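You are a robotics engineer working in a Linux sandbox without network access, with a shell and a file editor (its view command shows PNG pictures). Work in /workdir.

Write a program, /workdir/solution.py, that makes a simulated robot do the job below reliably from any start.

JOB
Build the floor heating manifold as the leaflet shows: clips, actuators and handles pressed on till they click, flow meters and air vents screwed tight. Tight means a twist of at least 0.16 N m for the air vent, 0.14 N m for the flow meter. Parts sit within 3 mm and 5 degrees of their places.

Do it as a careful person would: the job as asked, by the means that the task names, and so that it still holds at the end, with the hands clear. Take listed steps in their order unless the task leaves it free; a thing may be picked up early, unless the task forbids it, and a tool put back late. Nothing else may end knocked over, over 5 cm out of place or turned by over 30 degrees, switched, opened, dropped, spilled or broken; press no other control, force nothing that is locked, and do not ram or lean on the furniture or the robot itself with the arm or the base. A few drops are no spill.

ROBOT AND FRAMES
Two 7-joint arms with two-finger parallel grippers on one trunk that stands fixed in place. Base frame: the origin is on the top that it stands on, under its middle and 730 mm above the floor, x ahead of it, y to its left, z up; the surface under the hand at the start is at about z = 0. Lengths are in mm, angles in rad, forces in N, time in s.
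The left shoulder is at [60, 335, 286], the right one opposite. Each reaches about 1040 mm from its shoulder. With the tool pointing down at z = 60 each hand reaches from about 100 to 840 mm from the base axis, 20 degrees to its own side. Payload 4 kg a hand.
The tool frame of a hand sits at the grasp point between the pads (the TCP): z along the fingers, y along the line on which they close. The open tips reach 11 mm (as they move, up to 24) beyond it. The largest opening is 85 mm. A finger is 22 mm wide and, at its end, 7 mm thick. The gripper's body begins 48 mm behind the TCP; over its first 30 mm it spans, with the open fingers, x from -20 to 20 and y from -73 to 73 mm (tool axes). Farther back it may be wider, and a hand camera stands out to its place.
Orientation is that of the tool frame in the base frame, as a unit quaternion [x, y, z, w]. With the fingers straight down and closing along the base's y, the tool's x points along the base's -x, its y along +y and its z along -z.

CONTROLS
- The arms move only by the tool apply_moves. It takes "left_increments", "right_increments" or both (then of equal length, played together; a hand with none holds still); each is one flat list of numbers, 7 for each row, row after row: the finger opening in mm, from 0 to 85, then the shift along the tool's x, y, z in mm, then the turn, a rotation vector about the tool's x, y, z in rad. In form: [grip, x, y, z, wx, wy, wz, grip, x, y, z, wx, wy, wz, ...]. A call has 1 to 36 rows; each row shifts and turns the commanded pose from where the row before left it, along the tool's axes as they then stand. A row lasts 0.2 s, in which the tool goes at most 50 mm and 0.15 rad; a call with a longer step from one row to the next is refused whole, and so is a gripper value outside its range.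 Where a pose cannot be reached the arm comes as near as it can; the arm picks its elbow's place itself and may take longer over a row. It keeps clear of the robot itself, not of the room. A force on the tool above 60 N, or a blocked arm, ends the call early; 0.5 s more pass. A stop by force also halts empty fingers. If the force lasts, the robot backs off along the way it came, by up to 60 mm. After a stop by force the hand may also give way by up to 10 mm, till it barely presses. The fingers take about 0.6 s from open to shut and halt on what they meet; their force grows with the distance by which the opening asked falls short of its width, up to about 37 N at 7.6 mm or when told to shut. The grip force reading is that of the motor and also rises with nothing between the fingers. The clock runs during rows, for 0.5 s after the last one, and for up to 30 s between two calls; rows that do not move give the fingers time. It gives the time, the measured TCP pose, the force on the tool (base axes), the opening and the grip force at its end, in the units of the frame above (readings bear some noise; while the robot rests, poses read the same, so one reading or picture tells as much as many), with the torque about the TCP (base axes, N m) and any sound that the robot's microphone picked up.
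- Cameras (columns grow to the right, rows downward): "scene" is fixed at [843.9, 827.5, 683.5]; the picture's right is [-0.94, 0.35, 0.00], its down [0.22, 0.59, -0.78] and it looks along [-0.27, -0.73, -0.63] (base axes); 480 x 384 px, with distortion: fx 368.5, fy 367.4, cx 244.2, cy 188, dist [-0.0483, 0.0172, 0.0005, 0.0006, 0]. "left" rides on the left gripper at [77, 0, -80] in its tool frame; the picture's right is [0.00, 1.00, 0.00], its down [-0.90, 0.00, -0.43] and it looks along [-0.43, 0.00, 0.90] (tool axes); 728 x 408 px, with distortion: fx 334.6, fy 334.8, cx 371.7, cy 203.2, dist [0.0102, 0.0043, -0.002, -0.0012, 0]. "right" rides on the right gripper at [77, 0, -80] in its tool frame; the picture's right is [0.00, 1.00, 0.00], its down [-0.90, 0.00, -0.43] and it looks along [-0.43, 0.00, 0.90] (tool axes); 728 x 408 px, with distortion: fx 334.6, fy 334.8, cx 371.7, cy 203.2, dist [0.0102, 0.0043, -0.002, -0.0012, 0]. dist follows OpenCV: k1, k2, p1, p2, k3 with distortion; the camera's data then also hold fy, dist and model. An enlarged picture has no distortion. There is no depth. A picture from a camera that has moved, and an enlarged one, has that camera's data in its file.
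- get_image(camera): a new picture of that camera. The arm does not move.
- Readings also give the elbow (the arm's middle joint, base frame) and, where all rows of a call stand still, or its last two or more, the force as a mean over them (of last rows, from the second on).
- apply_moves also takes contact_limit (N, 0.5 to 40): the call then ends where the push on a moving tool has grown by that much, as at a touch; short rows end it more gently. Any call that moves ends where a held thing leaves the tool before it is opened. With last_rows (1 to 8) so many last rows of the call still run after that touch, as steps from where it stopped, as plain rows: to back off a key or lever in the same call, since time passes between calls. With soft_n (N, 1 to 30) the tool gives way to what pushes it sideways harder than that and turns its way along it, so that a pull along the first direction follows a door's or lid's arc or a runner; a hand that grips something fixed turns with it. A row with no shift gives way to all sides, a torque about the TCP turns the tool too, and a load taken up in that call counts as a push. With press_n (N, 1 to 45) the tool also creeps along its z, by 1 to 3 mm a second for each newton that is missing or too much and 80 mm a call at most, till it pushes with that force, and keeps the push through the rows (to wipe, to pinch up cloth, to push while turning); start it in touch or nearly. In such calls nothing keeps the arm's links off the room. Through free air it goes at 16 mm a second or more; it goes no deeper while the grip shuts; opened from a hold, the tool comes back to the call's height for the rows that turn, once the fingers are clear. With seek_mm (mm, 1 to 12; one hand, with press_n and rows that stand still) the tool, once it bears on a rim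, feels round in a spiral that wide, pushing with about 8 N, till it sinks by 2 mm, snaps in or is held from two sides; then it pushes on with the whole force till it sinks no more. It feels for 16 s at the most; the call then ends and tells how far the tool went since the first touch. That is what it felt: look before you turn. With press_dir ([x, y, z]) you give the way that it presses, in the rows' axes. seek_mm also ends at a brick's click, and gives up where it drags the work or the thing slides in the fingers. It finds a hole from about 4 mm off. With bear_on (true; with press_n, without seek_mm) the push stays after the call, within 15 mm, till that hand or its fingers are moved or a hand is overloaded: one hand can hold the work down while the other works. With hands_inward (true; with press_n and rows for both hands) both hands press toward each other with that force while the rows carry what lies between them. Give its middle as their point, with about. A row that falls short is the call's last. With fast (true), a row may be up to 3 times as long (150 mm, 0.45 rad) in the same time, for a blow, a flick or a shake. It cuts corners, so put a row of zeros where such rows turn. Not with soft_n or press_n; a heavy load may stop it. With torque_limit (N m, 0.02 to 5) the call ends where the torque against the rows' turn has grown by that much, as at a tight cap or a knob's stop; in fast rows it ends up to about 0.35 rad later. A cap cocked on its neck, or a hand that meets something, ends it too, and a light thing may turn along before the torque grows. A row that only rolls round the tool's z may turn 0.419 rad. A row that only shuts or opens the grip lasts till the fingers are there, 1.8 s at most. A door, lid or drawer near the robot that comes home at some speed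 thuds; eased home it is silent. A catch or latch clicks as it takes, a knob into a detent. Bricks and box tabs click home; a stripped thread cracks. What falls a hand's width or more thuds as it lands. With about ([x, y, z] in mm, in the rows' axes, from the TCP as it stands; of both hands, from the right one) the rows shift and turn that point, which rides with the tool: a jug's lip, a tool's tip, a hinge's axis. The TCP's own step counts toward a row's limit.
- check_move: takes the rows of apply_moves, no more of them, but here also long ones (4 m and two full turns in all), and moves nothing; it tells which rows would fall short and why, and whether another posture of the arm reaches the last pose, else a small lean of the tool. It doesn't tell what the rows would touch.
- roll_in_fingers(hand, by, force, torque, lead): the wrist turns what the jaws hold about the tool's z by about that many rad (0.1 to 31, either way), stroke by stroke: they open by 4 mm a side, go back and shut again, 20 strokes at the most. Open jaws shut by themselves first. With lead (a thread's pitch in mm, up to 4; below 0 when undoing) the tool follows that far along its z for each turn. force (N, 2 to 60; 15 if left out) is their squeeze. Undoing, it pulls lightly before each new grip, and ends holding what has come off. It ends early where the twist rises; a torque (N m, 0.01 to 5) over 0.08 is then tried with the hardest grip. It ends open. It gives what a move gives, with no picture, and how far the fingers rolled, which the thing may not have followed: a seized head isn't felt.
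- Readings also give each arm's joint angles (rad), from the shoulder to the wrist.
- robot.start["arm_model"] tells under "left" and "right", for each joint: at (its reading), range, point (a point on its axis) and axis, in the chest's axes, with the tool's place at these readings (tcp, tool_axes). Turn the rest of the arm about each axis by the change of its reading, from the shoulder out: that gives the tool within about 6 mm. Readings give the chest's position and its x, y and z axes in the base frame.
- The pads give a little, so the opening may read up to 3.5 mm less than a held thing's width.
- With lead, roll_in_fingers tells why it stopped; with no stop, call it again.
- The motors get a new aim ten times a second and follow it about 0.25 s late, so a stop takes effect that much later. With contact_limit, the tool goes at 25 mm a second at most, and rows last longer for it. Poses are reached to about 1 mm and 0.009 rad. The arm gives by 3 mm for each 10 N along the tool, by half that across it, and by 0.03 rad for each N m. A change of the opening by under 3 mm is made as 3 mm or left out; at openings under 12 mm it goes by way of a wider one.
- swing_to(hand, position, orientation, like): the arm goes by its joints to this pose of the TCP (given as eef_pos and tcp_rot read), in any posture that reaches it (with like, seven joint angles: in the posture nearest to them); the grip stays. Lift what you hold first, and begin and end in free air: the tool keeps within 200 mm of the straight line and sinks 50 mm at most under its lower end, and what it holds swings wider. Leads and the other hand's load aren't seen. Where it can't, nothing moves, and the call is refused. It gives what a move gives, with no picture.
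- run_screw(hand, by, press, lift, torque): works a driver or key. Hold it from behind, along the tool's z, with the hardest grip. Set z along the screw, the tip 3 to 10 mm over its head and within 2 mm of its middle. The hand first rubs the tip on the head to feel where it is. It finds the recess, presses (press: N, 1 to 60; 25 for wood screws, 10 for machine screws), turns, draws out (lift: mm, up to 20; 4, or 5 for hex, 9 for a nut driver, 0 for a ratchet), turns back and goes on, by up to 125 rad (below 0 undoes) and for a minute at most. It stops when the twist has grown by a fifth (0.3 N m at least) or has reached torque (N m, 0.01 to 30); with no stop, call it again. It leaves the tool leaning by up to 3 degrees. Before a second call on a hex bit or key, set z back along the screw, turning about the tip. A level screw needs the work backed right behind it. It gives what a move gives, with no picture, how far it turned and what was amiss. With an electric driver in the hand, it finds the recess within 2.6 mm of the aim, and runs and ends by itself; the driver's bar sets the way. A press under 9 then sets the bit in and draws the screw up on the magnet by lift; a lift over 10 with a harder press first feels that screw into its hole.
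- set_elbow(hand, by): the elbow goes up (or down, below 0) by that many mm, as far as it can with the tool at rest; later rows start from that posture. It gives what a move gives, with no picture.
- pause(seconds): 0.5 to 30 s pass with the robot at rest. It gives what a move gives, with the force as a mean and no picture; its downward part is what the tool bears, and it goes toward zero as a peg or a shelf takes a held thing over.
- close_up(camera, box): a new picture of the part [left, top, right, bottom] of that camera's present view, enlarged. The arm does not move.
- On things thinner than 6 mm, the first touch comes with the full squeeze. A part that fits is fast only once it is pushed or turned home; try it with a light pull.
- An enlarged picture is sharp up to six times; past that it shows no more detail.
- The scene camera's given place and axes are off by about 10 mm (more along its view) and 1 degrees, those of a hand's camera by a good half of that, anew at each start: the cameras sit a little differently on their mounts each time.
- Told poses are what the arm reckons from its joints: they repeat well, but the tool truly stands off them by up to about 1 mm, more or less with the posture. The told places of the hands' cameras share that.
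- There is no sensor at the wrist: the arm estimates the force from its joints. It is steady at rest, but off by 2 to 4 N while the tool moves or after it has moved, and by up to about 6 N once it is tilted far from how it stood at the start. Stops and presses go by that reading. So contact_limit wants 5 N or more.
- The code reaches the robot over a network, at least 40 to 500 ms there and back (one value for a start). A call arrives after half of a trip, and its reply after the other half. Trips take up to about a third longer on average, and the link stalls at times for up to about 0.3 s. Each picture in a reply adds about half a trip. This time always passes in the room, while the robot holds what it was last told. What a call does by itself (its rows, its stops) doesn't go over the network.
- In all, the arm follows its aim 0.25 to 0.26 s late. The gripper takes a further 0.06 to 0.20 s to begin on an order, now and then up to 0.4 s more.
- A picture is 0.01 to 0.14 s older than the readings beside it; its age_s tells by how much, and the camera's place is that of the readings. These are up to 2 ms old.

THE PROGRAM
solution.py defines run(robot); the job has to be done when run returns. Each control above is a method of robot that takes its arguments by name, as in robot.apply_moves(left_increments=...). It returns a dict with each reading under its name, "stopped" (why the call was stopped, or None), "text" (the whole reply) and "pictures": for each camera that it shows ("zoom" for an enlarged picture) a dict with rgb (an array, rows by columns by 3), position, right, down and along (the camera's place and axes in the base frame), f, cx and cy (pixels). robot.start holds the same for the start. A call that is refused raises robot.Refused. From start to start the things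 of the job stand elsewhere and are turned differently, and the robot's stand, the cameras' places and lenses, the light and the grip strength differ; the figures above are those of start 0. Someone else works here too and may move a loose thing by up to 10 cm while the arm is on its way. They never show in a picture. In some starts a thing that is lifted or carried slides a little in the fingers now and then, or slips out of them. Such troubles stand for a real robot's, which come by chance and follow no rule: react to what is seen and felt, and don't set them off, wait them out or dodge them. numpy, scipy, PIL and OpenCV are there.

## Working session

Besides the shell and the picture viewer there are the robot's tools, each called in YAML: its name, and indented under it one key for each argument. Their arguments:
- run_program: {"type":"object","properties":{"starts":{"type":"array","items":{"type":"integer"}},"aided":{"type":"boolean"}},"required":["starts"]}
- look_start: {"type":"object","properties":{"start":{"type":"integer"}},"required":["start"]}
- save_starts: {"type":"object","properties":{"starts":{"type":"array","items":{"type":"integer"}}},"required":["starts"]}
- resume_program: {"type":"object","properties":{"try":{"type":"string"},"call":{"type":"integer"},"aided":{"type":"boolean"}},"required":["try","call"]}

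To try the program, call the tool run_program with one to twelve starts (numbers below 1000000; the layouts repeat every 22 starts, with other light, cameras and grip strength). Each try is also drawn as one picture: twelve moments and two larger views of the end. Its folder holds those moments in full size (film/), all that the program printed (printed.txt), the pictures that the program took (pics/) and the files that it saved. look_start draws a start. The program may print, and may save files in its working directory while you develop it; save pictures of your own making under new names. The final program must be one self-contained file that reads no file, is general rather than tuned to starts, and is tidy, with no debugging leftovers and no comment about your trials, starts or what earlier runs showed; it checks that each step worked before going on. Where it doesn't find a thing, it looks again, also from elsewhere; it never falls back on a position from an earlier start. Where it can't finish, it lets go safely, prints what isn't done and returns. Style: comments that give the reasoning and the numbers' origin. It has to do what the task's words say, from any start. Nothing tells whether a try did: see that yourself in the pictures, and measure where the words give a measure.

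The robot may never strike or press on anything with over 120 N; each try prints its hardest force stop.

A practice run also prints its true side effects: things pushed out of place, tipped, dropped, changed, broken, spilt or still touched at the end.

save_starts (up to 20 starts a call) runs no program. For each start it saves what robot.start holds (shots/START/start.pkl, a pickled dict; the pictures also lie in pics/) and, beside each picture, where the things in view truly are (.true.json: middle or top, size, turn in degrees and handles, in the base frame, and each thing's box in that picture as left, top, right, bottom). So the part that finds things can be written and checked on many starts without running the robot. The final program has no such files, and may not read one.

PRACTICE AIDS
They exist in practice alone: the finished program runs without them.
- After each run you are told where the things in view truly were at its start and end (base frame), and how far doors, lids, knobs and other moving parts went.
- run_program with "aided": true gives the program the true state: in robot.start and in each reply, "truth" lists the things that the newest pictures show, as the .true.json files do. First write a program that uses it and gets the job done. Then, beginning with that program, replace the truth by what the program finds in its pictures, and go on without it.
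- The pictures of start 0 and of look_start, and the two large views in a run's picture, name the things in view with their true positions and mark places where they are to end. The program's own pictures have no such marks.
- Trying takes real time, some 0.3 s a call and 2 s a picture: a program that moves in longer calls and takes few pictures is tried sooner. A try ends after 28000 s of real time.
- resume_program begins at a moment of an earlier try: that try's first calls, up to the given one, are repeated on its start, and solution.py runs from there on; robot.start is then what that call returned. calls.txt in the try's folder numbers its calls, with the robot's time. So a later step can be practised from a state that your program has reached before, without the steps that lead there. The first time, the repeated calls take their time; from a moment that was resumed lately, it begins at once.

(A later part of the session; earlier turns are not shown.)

View /workdir/v/m1.png

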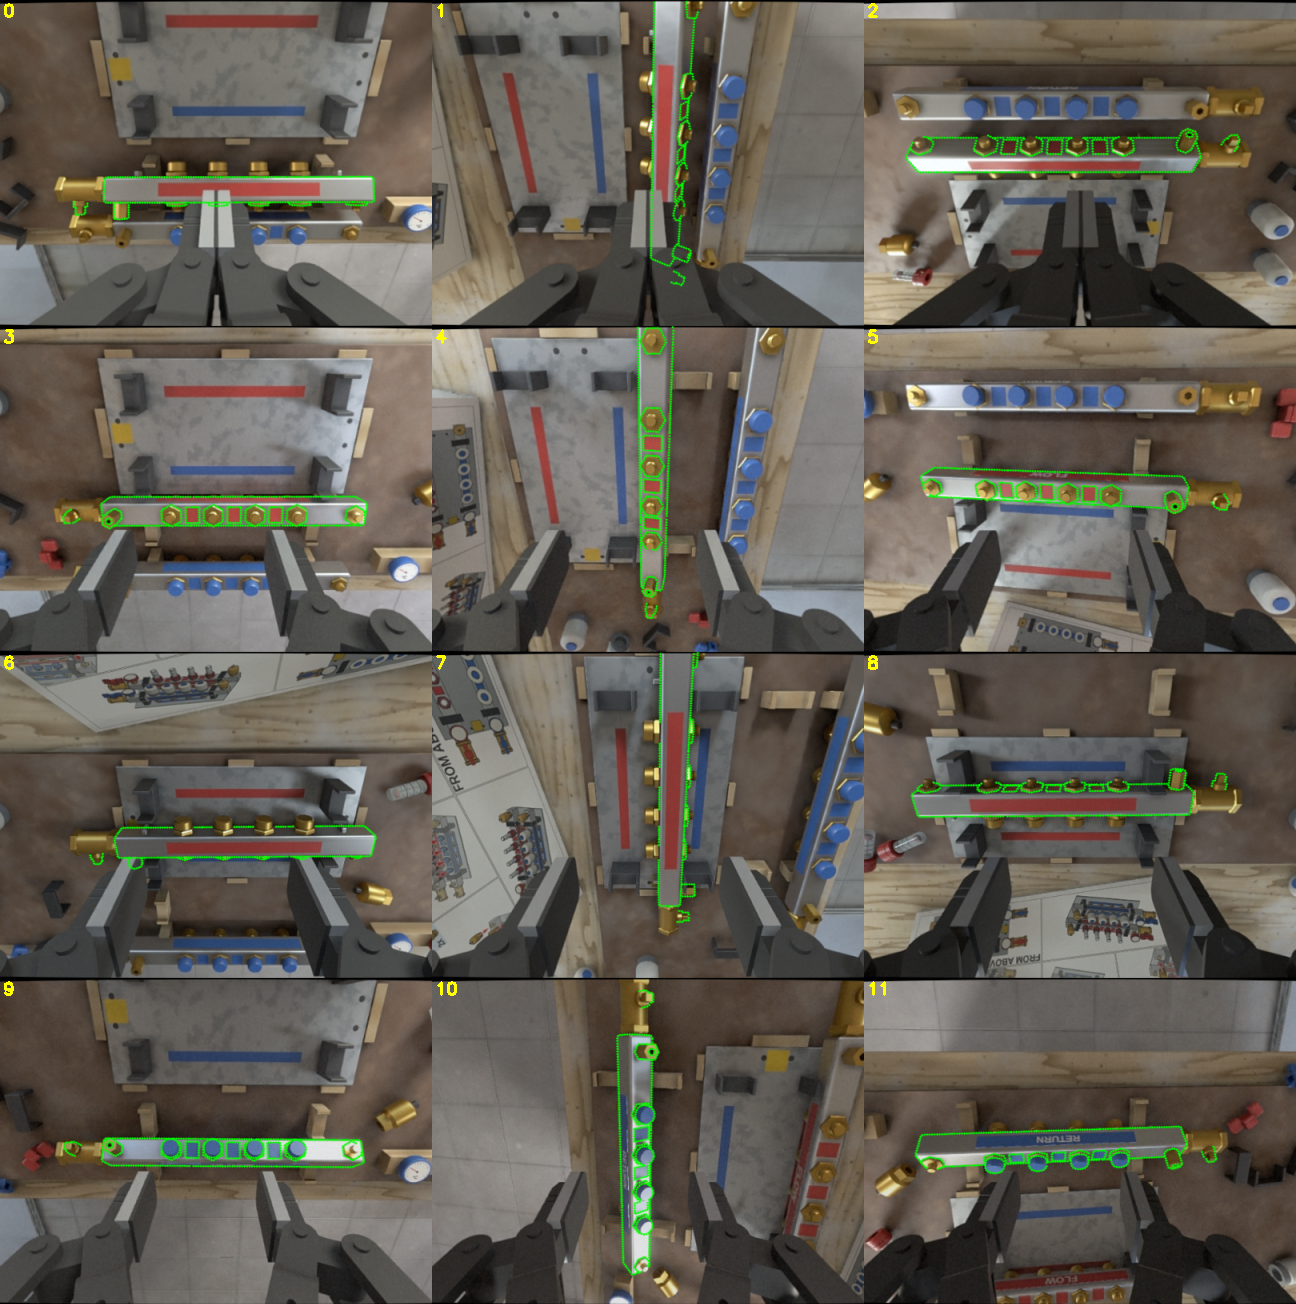

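```bash
cd /workdir; wc -l dev/[0-9]*.py; ls
```

```text
     9 dev/00_head.py
   132 dev/10_geom.py
   169 dev/20_parts.py
   337 dev/30_vision.py
   200 dev/35_find.py
    79 dev/40_room.py
   243 dev/45_arm.py
   205 dev/50_plan.py
   587 dev/60_job.py
   120 dev/90_dev.py
  2081 total
build.py
dev
lg.sh
mounts.sh
old
pics
runs
shots
show.py
solution.py
start0
t3.sh
tool_mont.py
v
```

```bash
cd /workdir; cat dev/00_head.py dev/10_geom.py dev/20_parts.py
```

```text
import contextlib
import dataclasses
import functools
import itertools

import cv2
import numpy as np
from scipy.spatial import ConvexHull, cKDTree
from scipy.spatial.transform import Rotation
# ---------------------------------------------------------------------------------------------
# Frames and solids.  Lengths are in mm, poses are 4 x 4 matrices.
# ---------------------------------------------------------------------------------------------

X, Y, Z = np.eye(3)


def unit(v):
    v = np.asarray(v, float)
    return v / np.linalg.norm(v, axis=-1, keepdims=True)


def wrap(angle):
    return (angle + np.pi) % (2 * np.pi) - np.pi


def pose(p=(0, 0, 0), R=np.eye(3)):
    T = np.eye(4)
    T[:3, :3], T[:3, 3] = R, p
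    return T


def shift(x=0.0, y=0.0, z=0.0):
    return pose((x, y, z))


def raised(T, height):
    return shift(z=height) @ T


def turn(axis, angle=1.0):
    return pose(R=cv2.Rodrigues(np.asarray(axis, float) * angle)[0])


def nudge(x):
    """The pose of a shift x[:3] and a rotation vector x[3:]."""
    return pose(x[:3], turn(x[3:6])[:3, :3])


def inv(T):
    return pose(-T[:3, :3].T @ T[:3, 3], T[:3, :3].T)


def apply(T, points):
    return np.asarray(points, float) @ T[:3, :3].T + T[:3, 3]


def rotvec(T):
    return Rotation.from_matrix(T[:3, :3]).as_rotvec()


def yaw_of(T):
    return np.arctan2(T[1, 0], T[0, 0])


def angle_between(a, b):
    return np.arccos(np.clip(unit(a) @ unit(b), -1, 1))


def tip_onto(a, b):
    """The shortest turn that takes direction a to direction b."""
    axis = np.cross(a, b)
    if np.linalg.norm(axis) < 1e-9:
        axis = np.cross(a, [0.3, 0.5, 0.8])
    return turn(unit(axis), angle_between(a, b))


def box(xs, ys, zs, edge=0.0):
    """Corner points of a box whose edges are rounded with the radius edge."""
    lo, hi = np.sort([xs, ys, zs], axis=1).T
    signs = np.array(list(itertools.product((-1, 1), repeat=3)))
    corners = (lo + hi) / 2 + signs * ((hi - lo) / 2 - edge)
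    if not edge:
        return corners
    octant = unit([v for v in itertools.product((0, 1), repeat=3) if any(v)])
    return (corners[:, None] + edge * signs[:, None] * octant).reshape(-1, 3)


def lathe(profile, at=(0, 0), sides=24, phase=0.0):
    """Corner points of a solid turned about an upright axis; profile is a list of (radius, z)."""
    a = phase + np.arange(sides) * 2 * np.pi / sides
    return np.array([(at[0] + r * np.cos(t), at[1] + r * np.sin(t), z) for r, z in profile for t in a])


def hexagon(across_flats, zs, at=(0, 0), phase=np.pi / 6):
    return lathe([(across_flats / np.sqrt(3), z) for z in zs], at, 6, phase)


class Shape:
    """A union of convex solids, each given as (colour, corner points).

    A solid of colour None hides things and takes up room, but its outline isn't looked for.
    """

    def __init__(self, solids):
        self.solids = solids
        self.colours = [colour for colour, _ in solids]
        self.corners = np.vstack([points for _, points in solids])
        self.first_corner = np.cumsum([0] + [len(points) for _, points in solids])
        faces = [np.unique(ConvexHull(points).equations.round(5), axis=0) for _, points in solids]
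        self.faces = np.vstack(faces).astype(np.float32)
        self.first_face = np.cumsum([0] + [len(f) for f in faces])[:-1]
        self.middle = (self.corners.min(0) + self.corners.max(0)) / 2
        self.radius = np.linalg.norm(self.corners - self.middle, axis=1).max()

    def cast(self, origin, rays):
        """For each ray, the multiple of it at which it meets the shape (inf: never) and the solid."""
        slope = rays.astype(np.float32) @ self.faces[:, :3].T
        slope[slope == 0] = 1e-9
        t = -(self.faces @ np.append(origin, 1).astype(np.float32)) / slope
        enter = np.maximum.reduceat(np.where(slope < 0, t, -np.inf), self.first_face, axis=1)
        leave = np.minimum.reduceat(np.where(slope > 0, t, np.inf), self.first_face, axis=1)
        enter[(enter > leave) | (enter < 0)] = np.inf
        return enter.min(1), np.where(np.isfinite(enter.min(1)), enter.argmin(1), -1)

    def gap(self, points):
        """Distance from points to the shape: below 0 inside, and a little short near corners."""
        d = points.astype(np.float32) @ self.faces[:, :3].T + self.faces[:, 3]
        return np.maximum.reduceat(d, self.first_face, axis=1).min(1)

    def skin(self):
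        """Points all over the surface: about 2 mm apart on a small part, more on a large one."""
        found, step = [], max(2.0, self.radius / 45)
        for _, corners in self.solids:
            for triangle in corners[ConvexHull(corners).simplices]:
                lengths = np.linalg.norm(triangle - np.roll(triangle, 1, axis=0), axis=1)
                a, b, c = np.roll(triangle, -(lengths.argmin() + 1), axis=0)
                s, t = np.meshgrid(*(np.linspace(0, 1, int(length / step) + 2) for length in (lengths.max(), lengths.min())))
                found.append(a + s.reshape(-1, 1) * (b - a + t.reshape(-1, 1) * (c - b)))
        found = np.vstack([self.corners] + found)
        return found[np.unique((found / step).round(), axis=0, return_index=True)[1]]
# ---------------------------------------------------------------------------------------------
# The kit.  Sizes were measured in enlarged pictures, to about 0.2 mm.  Each part's frame has its
# origin in the middle of its underside and z up, as it sits in the finished manifold.  The kit's
# frame lies on the table under the plate's middle: x toward the air vents, y toward the flow bar.
# ---------------------------------------------------------------------------------------------

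MAT_TOP, PLATE_TOP = 15.0, 19.0
MAT = (-445, 395), (-228, 96)
BAR_Y = {'red': 48.0, 'blue': -48.0}  # the plate's stripes and saddles
BAR_ON_RESTS, BAR_IN_SADDLES = 66.0, 77.0  # height of a bar's top face
TUBE = shift(z=-15)  # the middle of a bar's tube, which is 30 mm square
SADDLE_X, PORTS_X, VENT_X, POCKET_X, SPINDLE_X = 110.0, (75, 25, -25, -75), 145.0, -143.0, -193.1


class Kind:
    """A sort of part: its shape, the turns that leave it looking the same, and how to hold it.

    A pinch is (line on which the pads close, width, two corners of the patch midway between them).
    hold is the grip from above that fits it: (height of the TCP, width along its y, opening for it).
    sides are the directions that can point up while it lies at rest.
    """

    def __init__(self, name, colour, solids, fold=1, pinches=(), hold=None, sides=()):
        self.name, self.colour, self.shape, self.fold = name, colour, Shape(solids), fold
        self.hold, self.sides = hold, np.array(sides)
        self.pinches = [(line, width, np.array(list(itertools.product(*(np.arange(a, b + 0.1, 2) for a, b in zip(*patch))))))
                        for line, width, *patch in pinches]


ROUND = 0  # the fold of a part that looks the same at any turn about its z


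def round_pinches(width, low, high):
    return [(turn(Z, a)[:3, 0], width, (0, 0, low), (0, 0, high)) for a in np.radians(np.arange(0, 180, 15))]


def end_pinch(length):
    return [(Z, length, (-3, -3, length / 2), (3, 3, length / 2))]


def round_sides(slope):
    return [(turn(Z, a) @ turn(Y, slope))[:3, 0] for a in np.radians(np.arange(0, 360, 15))]


def make_plate():
    solids = [('grey', box((-150, 150), (-82, 82), (-4, 0))), ('brass', box((-147.3, -123.3), (-12, 12), (0, 0.1)))]
    for colour, y in BAR_Y.items():
        solids.append((colour, box((-80, 80), (y - 6, y + 6), (0, 0.1))))
        for x in (-SADDLE_X, SADDLE_X):
            solids.append(('dark', box((x - 9, x + 9), (y - 19.6, y + 19.6), (0, 28), 0.6)))
            solids += [('dark', box((x - 9, x + 9), (y + s * 15.7, y + s * 19.6), (27, 46), 0.6)) for s in (-1, 1)]
    return Kind('plate', 'grey', solids)


def make_bar(name, colour):
    """A bar's origin is in the middle of its top face; the outlets hang under the ports."""
    def along_x(points):
        return points[:, [2, 0, 1]]

    solids = [('grey', box(xs, (-15, 15), (-30, 0), 3)) for xs in ((-160, -50), (-60, 60), (50, 160))]
    solids += [(colour, box((x - 8, x + 8), (-10, 10), (0, 0.1))) for x in (-50, 0, 50)]
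    for x in PORTS_X:
        solids += [('brass', hexagon(22.7, (0, 4), (x, 0))), (None, lathe([(13, -48), (13, -30)], (x, 0), 8))]
        solids.append((None, lathe([(5.9, 4), (5.9, 12)], (x, 0), 12)) if colour == 'red' else
                      ('blue', lathe([(10.55, 4), (10.55, 10.8), (9, 13.8)], (x, 0))))
    solids += [('brass', hexagon(20, (0, 4), (VENT_X, 0))), (None, lathe([(4.85, 4), (4.85, 14.5)], (VENT_X, 0), 12)),
               ('brass', hexagon(14.7, (0, 20), (POCKET_X, 0))), ('dark', hexagon(6.4, (20, 20.1), (POCKET_X, 0))),
               ('brass', box((SPINDLE_X - 3.9, SPINDLE_X + 3.9), (-3.9, 3.9), (6, 15))),
               ('brass', lathe([(7.5, -5), (7.5, 6)], (SPINDLE_X, 0), 16)),
               (None, along_x(lathe([(14.5, -217), (14.5, -160)], (0, -15), 12)))]
    return Kind(name, colour, solids)


def make_handle(colour):
    wings = [(colour, box((s * 8, s * 26), (-3.9, 3.9), (4, 24), 3)) for s in (-1, 1)]
    return Kind(colour + ' handle', colour, [(colour, box((-8.5, 8.5), (-8.5, 8.5), (0, 16), 1))] + wings, 2,
                [(X, 52, (0, -1, 7), (0, 1, 21)), (Y, 17, (-7, 0, 1), (7, 0, 15)), (Z, 16, (-7, -7, 8), (7, 7, 8)),
                 (Y, 7.8, (-23, 0, 7), (-15, 0, 21)), (Y, 7.8, (15, 0, 7), (23, 0, 21)),
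                 (Z, 20, (-23, -1, 14), (-15, 1, 14)), (Z, 20, (15, -1, 14), (23, 1, 14))],
                (28, 17, 35), (Y, -Y))


def make_thermometer(colour):
    return Kind(colour + ' thermometer', colour,
                [(colour, lathe([(19, 20), (19, 30.8), (17.8, 32)], sides=32)),
                 ('white', lathe([(16, 31), (16, 32.1)], sides=32)), (None, lathe([(3, 0), (3, 20)], sides=8))],
                ROUND, round_pinches(38, 20, 30) + round_pinches(6, 1, 19), (43, 38, 54))


PLATE = make_plate()
BARS = {'red': make_bar('flow bar', 'red'), 'blue': make_bar('return bar', 'blue')}
HANDLES = {colour: make_handle(colour) for colour in BAR_Y}
THERMOMETERS = {colour: make_thermometer(colour) for colour in BAR_Y}
CLIP = Kind('clip', 'dark',
            [('dark', box((-9, 9), (-24, 24), (22.3, 28), 0.7))]
            + [('dark', box((-9, 9), (s * 20.5, s * 24), (0, 22.8), 0.7)) for s in (-1, 1)], 2,
            [(Y, 48, (-8, 0, 1), (8, 0, 27)), (Z, 5.7, (-8, -14, 25.2), (8, 14, 25.2))]
            + [(X, 18, (0, y - 10, 23), (0, y + 10, 27)) for y in (-13, 0, 13)]
            + [(X, 18, (0, y - 1, 7), (0, y + 1, 27)) for y in (-22.2, 22.2)]
            + [(Y, 3.5, (-8, y, 1), (8, y, 15)) for y in (-22.2, 22.2)],
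            (28, 48, 64), (X, -X))
METER = Kind('flow meter', 'red',
             [('red', lathe([(12.5, 0), (12.5, 19)])), ('glass', lathe([(8, 19), (8, 55), (7, 56)]))],
             ROUND, round_pinches(25, 1, 18) + round_pinches(16, 24, 54) + end_pinch(56), (47, 16, 34), round_sides(0.12))
VENT = Kind('air vent', 'brass',
            [('brass', lathe([(12.4, 11), (15, 13.4), (15, 36.8), (14, 38.3), (5, 42.7)])),
             ('brass', hexagon(22, (0, 11.5))), ('grey', lathe([(4.8, 42), (4.8, 49), (3.8, 50)], sides=12))],
            ROUND, round_pinches(30, 14, 36) + end_pinch(50), (42, 30, 46), round_sides(0))
ACTUATOR = Kind('actuator', 'white',
                [('white', lathe([(18, 11.2), (19, 12.7), (19, 42.5), (15, 46.5), (9, 47)], sides=32)),
                 ('grey', lathe([(17, 0), (17, 11.2)], sides=32)), ('blue', lathe([(8.8, 46.5), (8.8, 50)]))],
                ROUND, round_pinches(38, 13, 42) + end_pinch(50), (42, 38, 54), round_sides(0))
LOOSE = {CLIP: 4, METER: 4, VENT: 2, ACTUATOR: 4, **dict.fromkeys([*HANDLES.values(), *THERMOMETERS.values()], 1)}

# What stands about the kit: the plate's wooden stops, the bars' rests and the thermometers' rack.
WOODWORK = Kind('woodwork', None,
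                [(None, box((s * 152, s * 164), (-30, 30), (15, 23))) for s in (-1, 1)]
                + [(None, box((x - 15, x + 15), (s * 84, s * 92), (15, 23))) for x in (-127, 0, 127) for s in (-1, 1)]
                + [(None, box((x - 10, x + 10), (y - 24, y + 24), (15, 48))) for x in (-100, 100) for y in (-128.5, -194.5)]
                + [(None, box((215, 345), (-200, -177), (15, 40)))])
# An A3 sheet that leans back by 30 degrees on its foot; the origin is under the middle of its lower edge.
LEAFLET = Kind('leaflet', None, [(None, np.array([(x, y, z) for x in (-210, 210) for y, z in ((0, 0), (0, 6), (152, 264), (152, 0))], float))])
# The robot's mast and its arms' pedestals, in the base frame.
TRUNK = Kind('trunk', None, [(None, lathe([(48, 0), (48, top)], at, 12)) for at, top in (((35, 0), 600), ((60, 335), 330), ((60, -335), 330))])


class Thing:
    """A part at a pose in the base frame."""

    def __init__(self, kind, T):
        self.kind, self.T, self.quality = kind, T, 0.0
        self.checked = False  # whether its pose is known well enough to take it

    @property
    def middle(self):
        return apply(self.T, self.kind.shape.middle)

    @property
    def tilt(self):
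        return angle_between(self.T[:3, 2], Z)


# The gripper, as boxes (lowest corner, highest corner) in the tool's frame.  The fingers swing on
# links of 57.15 mm, so that their tips come forward as they close.

def tip_of(opening):
    return np.sqrt(57.15 ** 2 - (37.6 - (85 - opening) / 2) ** 2) - 32


def finger_boxes(opening):
    h, tip = opening / 2, tip_of(opening)
    steps = [(11, h, h + 7, 0), (8, h, h + 13, 7), (11, h, h + 20, 22), (14, h, h + 32, 34)]
    one = [((-x, y0, tip - 45), (x, y1, tip - back)) for x, y0, y1, back in steps]
    one.append(((-20, h, -48), (20, max(h + 32, 64), tip - 39)))
    one = np.array(one, float)
    return np.vstack([one, np.sort(one * [1, -1, 1], axis=1)])


HAND_BOXES = np.array([((-20, -73, -80), (20, 73, -48)),  # knuckles
                       ((-40, -45, -130), (40, 45, -76)),  # motor
                       ((-59, -25, -122), (-37, 25, -78)),  # cable box
                       ((38, -22, -130), (101, 22, -76)),  # camera and its bracket
                       ((-46, -46, -160), (86, 46, -128)),  # flange
                       ((-47, -47, -350), (47, 47, -160))], float)  # wrist


def box_corners(boxes):
    ends = np.array(list(itertools.product((0, 1), repeat=3)))
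    return boxes[:, ends, np.arange(3)]
```

```bash
cd /workdir; cat dev/45_arm.py
```

```text
# ---------------------------------------------------------------------------------------------
# An arm.  Its shoulder and wrist are ball joints, so its postures can be worked out directly; the
# lengths and the joints' ranges are those of the robot's arm model.
# ---------------------------------------------------------------------------------------------

UPPER_ARM, FOREARM, HAND = 420.8, 314.4, 309.5
JOINT_RANGE = np.array([(-3.054, 3.054), (-2.199, 2.199), (-3.054, 3.054), (0.035, 2.531), (-3.054, 3.054), (-2.042, 2.042), (-3.054, 3.054)])
SWIVELS = np.radians(np.arange(-45, 61, 15))  # of the elbow, from straight up toward its own side
DOWN = turn(Y, np.pi)  # fingers down, the camera on the robot's side
UNREACHABLE = 100.0


class Stuck(Exception):
    """A move can't be made, or didn't do what it was meant to."""


def zyz(M):
    return np.stack([np.arctan2(M[..., 1, 2], M[..., 0, 2]), np.arccos(M[..., 2, 2].clip(-1, 1)), np.arctan2(M[..., 2, 1], -M[..., 2, 0])], axis=-1)


class Arm:
    def __init__(self, robot, side):
        self.robot, self.side = robot, side
        self.sign = 1 if side == 'left' else -1
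        self.shoulder = np.array([60, 335 * self.sign, 286.0])
        self.senses = np.array([-self.sign, 1, self.sign, 1, self.sign, 1, self.sign])
        self.camera, self.grip = Camera(), 85
        self.load = self.grasp = None  # what the fingers hold, posed in the tool's frame, and how they took it
        self.lost = None  # what last left the fingers, posed where the hand then stopped
        self.whole = None  # the last picture that wasn't enlarged
        self.clicked = self.popped = False  # whether a catch was heard to take, or to let go, since these were cleared
        self.note(robot.start)
        self.aim = self.tool  # where the tool is taken to come to rest; the next rows build on it

    def note(self, reply):
        position, quaternion, self.joints, self.force, self.torque, self.opening = (
            np.array(reply[f'{self.side}_{name}'], float)
            for name in ('eef_pos', 'tcp_rot', 'joint angles', 'contact_force', 'ft_torque', 'opening'))
        self.tool = pose(position, Rotation.from_quat(quaternion).as_matrix())
        self.rested = False
        self.clicked |= any(sound in str(reply.get('heard')) for sound in ('snap', 'click'))
        self.popped |= 'pop' in str(reply.get('heard'))
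        return reply

    def check_hold(self):
        """Raises if the fingers have closed further than the load lets them; the pads give by up to 3.5 mm."""
        load = self.load
        if load and self.opening < 1.5:
            self.load, self.lost = None, Thing(load.kind, self.tool @ load.T)
            raise Stuck(f'the {load.kind.name} slipped out of the fingers')
        if load and self.opening < self.grasp.width - 3.5:
            self.grasp = dataclasses.replace(self.grasp, width=float(self.opening))
            raise Stuck(f'the {load.kind.name} has shifted in the fingers')

    @property
    def points(self):
        """The gripper with its load."""
        if self.load is None:
            return hand_points(self.grip)
        return np.vstack([hand_points(int(self.opening)), apply(self.load.T, self.load.kind.shape.skin)]).astype(np.float32)

    def postures(self, T):
        """The joint angles for each swivel and either flip of the wrist, and how awkward each is."""
        line = T[:3, 3] - HAND * T[:3, 2] - self.shoulder
        span = np.linalg.norm(line)
        bend = np.arccos(np.clip((span ** 2 - UPPER_ARM ** 2 - FOREARM ** 2) / (2 * UPPER_ARM * FOREARM), -1, 0.9999))
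        lift = np.arctan2(FOREARM * np.sin(bend), UPPER_ARM + FOREARM * np.cos(bend))
        line = line / span
        up = unit(Z - line[2] * line)
        across = np.outer(np.cos(SWIVELS), up) + np.outer(np.sin(SWIVELS), self.sign * np.cross(up, line))
        hinge = np.cross(across, line)
        upper, fore = (np.stack([np.sin(a) * line - np.cos(a) * across, hinge, np.cos(a) * line + np.sin(a) * across], axis=2)
                       for a in (lift, lift - bend))
        arm = np.column_stack([zyz(upper), np.full(len(SWIVELS), bend)])
        wrist = zyz(fore.transpose(0, 2, 1) @ T[:3, :3] * [-1, -1, 1])
        joints = np.vstack([np.hstack([arm, w]) for w in (wrist, wrap(wrist * [1, -1, 1] + [np.pi, 0, np.pi]))]) * self.senses
        spare = np.minimum(joints - JOINT_RANGE[:, 0], JOINT_RANGE[:, 1] - joints).min(1)
        awkward = 5 * np.maximum(0.4 - spare, 0) + 0.4 * np.abs(np.tile(SWIVELS, 2) - 0.15)
        awkward += 0.8 * (joints[:, 5] < 0) + 5 * np.maximum(0.35 - np.abs(joints[:, 5]), 0)  # a flipped or a straight wrist
        return joints, awkward + UNREACHABLE * (spare < 0.1)

    def posture(self, *poses):
        """The easiest posture at the first of some poses from which rows reach the others, and its cost."""
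        joints, awkward = map(np.array, zip(*map(self.postures, poses)))
        costs = awkward.max(0) + UNREACHABLE * (np.abs(joints - joints[0]).max((0, 2)) > 1.5)
        return joints[0, costs.argmin()], costs.min()

    def cost(self, *poses):
        return self.posture(*poses)[1]

    def tool_at(self, joints):
        q = joints * self.senses
        T = shift(*self.shoulder) @ pose(R=Rotation.from_euler('ZYZ', q[:3]).as_matrix()) @ shift(z=UPPER_ARM) @ turn(Y, q[3])
        return T @ shift(z=FOREARM) @ pose(R=Rotation.from_euler('ZYZ', q[4:] + [0, 0, np.pi]).as_matrix()) @ shift(z=HAND)

    def is_at(self, T, mm):
        way = inv(self.tool) @ T
        return np.linalg.norm(way[:3, 3]) < mm and np.linalg.norm(rotvec(way)) < mm / 100

    def fly(self, relief, T, *later):
        """Goes to a pose, in a posture that also suits the later ones; over things, if they are in the way."""
        goal, cost = self.posture(T, *later)
        if cost >= UNREACHABLE:
            raise Stuck('a pose is out of reach')
        if (depth := relief.rise(self.aim, self.points)) > 0:
            self.slide(raised(self.aim, depth + 14), 12)
        # Rows are quicker than a swing, but they can't flip the wrist, and they leave the elbow to the arm.
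        if goal[5] * self.joints[5] > 0:
            self.follow(relief, T, goal)
            if self.is_at(T, 8) and (cost < 1.2 or np.abs(self.joints - goal).max() < 0.2):
                return
        for clearance in (60, 200):  # a swing is refused close to things
            start, end = (self.lifted(W, q, max(relief.rise(W, self.points) + clearance, 0))
                          for W, q in ((self.aim, self.joints), (T, goal)))
            self.follow(relief, self.tool_at(start), start)
            if self.swing(self.route(relief, self.tool_at(end), end)[0]):
                break
        self.follow(relief, T, goal)
        if not self.is_at(T, 8):
            self.aim = self.tool
            raise Stuck('a flight fell short')

    def route(self, relief, T, goal):
        """Postures that lead to a goal, directly or up, over and down; and the tool's poses on each leg."""
        points, ends = self.points, ((self.aim, self.joints), (T, goal))
        for more in (-np.inf, 8, 40, 90, 160, 250):
            level = max(self.aim[2, 3], T[2, 3]) + more
            route = [self.joints, *(self.lifted(W, q, level - W[2, 3]) for W, q in ends if level > W[2, 3] + 10), goal]
            legs = [[self.tool_at(q) for q in np.linspace(a, b, int(np.abs(a - b).max() / 0.02) + 2)] for a, b in zip(route, route[1:])]
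            rises = [relief.rise(W, points) for leg in legs for W in leg[::2]] + [relief.rise(T, points)]
            if max(rises) < max(-12, rises[0] + 3, rises[-1] + 3):
                return route, legs
        raise Stuck('there is no free way')

    def follow(self, relief, T, goal):
        """Goes by rows along a route, bent so that it begins at the aim and ends at T."""
        if self.is_at(T, 2):
            return
        legs = self.route(relief, T, goal)[1]
        first, last = inv(legs[0][0]) @ self.aim, inv(legs[-1][-1]) @ T
        bends = iter(np.linspace(*([*D[:3, 3], *rotvec(D)] for D in (first, last)), sum(map(len, legs))))
        mm, rad = (28, 0.12) if self.load else (48, 0.145)  # a load goes gently, so that it isn't flung if it slips
        poses = [self.aim]
        for leg in legs:
            leg = [W @ nudge(next(bends)) for W in leg]
            for W, after in zip(leg, leg[1:]):
                step = inv(poses[-1]) @ after
                if np.linalg.norm(step[:3, 3]) > mm or np.linalg.norm(rotvec(step)) > rad:
                    poses.append(W)
            poses += [leg[-1]] * 2  # the still row keeps the lagging arm from cutting the corner
        self.trace(poses[1:] + [T])
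        self.rested = True

    def trace(self, poses, **options):
        """Goes through some poses, a row to each."""
        for i in range(0, len(poses), 36):
            steps = [inv(A) @ B for A, B in zip([self.aim] + poses[i:], poses[i:i + 36])]
            self.aim = poses[i + len(steps) - 1]
            stopped = self.play([[*step[:3, 3], *rotvec(step)] for step in steps], **options)['stopped']
            if stopped:
                raise Stuck(f'a move was stopped: {stopped}')

    def lifted(self, T, joints, height):
        """A posture like the given one with the tool that much higher, drawn in where the arm is too short."""
        inward = unit((self.shoulder - T[:3, 3]) * [1, 1, 0])
        options = [self.postures(shift(*(d * inward + height * Z)) @ T) for d in (0, 40, 80, 130, -40, -80)]
        q, awkward = map(np.concatenate, zip(*options))
        return q[(awkward + np.abs(q - joints).sum(1) + np.repeat(np.arange(len(options)), len(q) // len(options))).argmin()]

    def swing(self, route):
        """Goes through some postures by the joints; tells whether the robot agreed to."""
        for a, b in zip(route, route[1:]):
            # Short pieces keep the tool near their straight line, as swing_to asks.
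            for q in np.linspace(a, b, int(np.abs(a - b)[:6].max() / 0.8) + 2)[1:]:
                T = self.tool_at(q)
                try:
                    self.note(self.robot.swing_to(hand=self.side, position=T[:3, 3].tolist(), like=q.tolist(),
                                                  orientation=Rotation.from_matrix(T[:3, :3]).as_quat().tolist()))
                except self.robot.Refused:
                    return False
                self.aim = self.tool
                self.check_hold()
        return True

    def play(self, rows, **options):
        flat = [float(x) for row in rows for x in (self.grip, *row)]
        try:
            reply = self.note(self.robot.apply_moves(**{f'{self.side}_increments': flat}, **options))
        except self.robot.Refused as why:
            self.aim = self.tool
            raise Stuck(f'a move was refused: {why}')
        if reply['stopped'] or 'press_n' in options:
            self.aim = self.tool
        self.check_hold()
        return reply

    def slide(self, T, step=20, **options):
        """Goes straight to a pose in rows of step mm; tells whether it got there without a stop."""
        way = inv(self.aim) @ T
        count = min(36, int(max(np.linalg.norm(way[:3, 3]) / step, np.linalg.norm(rotvec(way)) / 0.05)) + 1)
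        twist = rotvec(way) / count
        self.aim = T
        stopped = self.play([(*turn(twist, -i)[:3, :3] @ way[:3, 3] / count, *twist) for i in range(count)], **options)['stopped']
        if not stopped and not self.is_at(T, 8):
            self.aim = self.tool
            raise Stuck('a move fell short')
        return not stopped

    def centre(self, T):
        """Shifts sideways till the load's underside is within 0.3 mm of where a pose of the tool would put it."""
        for _ in range(2):
            off = ((T - self.tool) @ self.load.T)[:2, 3]
                self.slide(shift(*off) @ self.aim)

    def stay(self, rows, **options):
        return self.play(np.zeros((rows, 6)), **options)

    def roll(self, angle, **options):
        """Turns what the fingers hold, stroke by stroke; gives how far, and whether that ended at the torque asked for."""
        reply = self.note(self.robot.roll_in_fingers(hand=self.side, by=angle, force=20, **options))
        self.aim = self.tool
        return float(reply['fingers rolled']), 'torque' in str(reply['stopped'])

    def fingers(self, opening):
        if opening != self.grip:
            self.grip = opening
            self.stay(1)

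    def look(self, point=None, size=None):
        """A picture; with a point, an enlarged one that shows about size mm round it."""
        if not self.rested:  # the arm lags its aim, and a picture lags the readings
            self.stay(1)
            self.rested = True
        self.aim = self.tool  # long moves leave it a few mm off, as the tool's turn is told to 0.002 rad only
        if point is None:
            self.whole = View(self.robot.get_image(camera=self.side)['pictures'][self.side], self.camera, self.tool[:3, 3], self.opening)
            return self.whole
        limits, q = np.array(self.whole.rgba.shape[1::-1]), apply(inv(self.tool @ self.camera.mount), point)
        half = limits / 2 * np.clip(size * self.whole.f / q[2] / limits[1], 1 / 6, 1)
        middle = np.clip(self.whole.pixels(q), half, limits - half)
        reply = self.robot.close_up(camera=self.side, box=[int(x) for x in (*(middle - half), *(middle + half))])
        return View(reply['pictures']['zoom'], self.camera, self.tool[:3, 3], self.opening, 0.9 * q[2])
```

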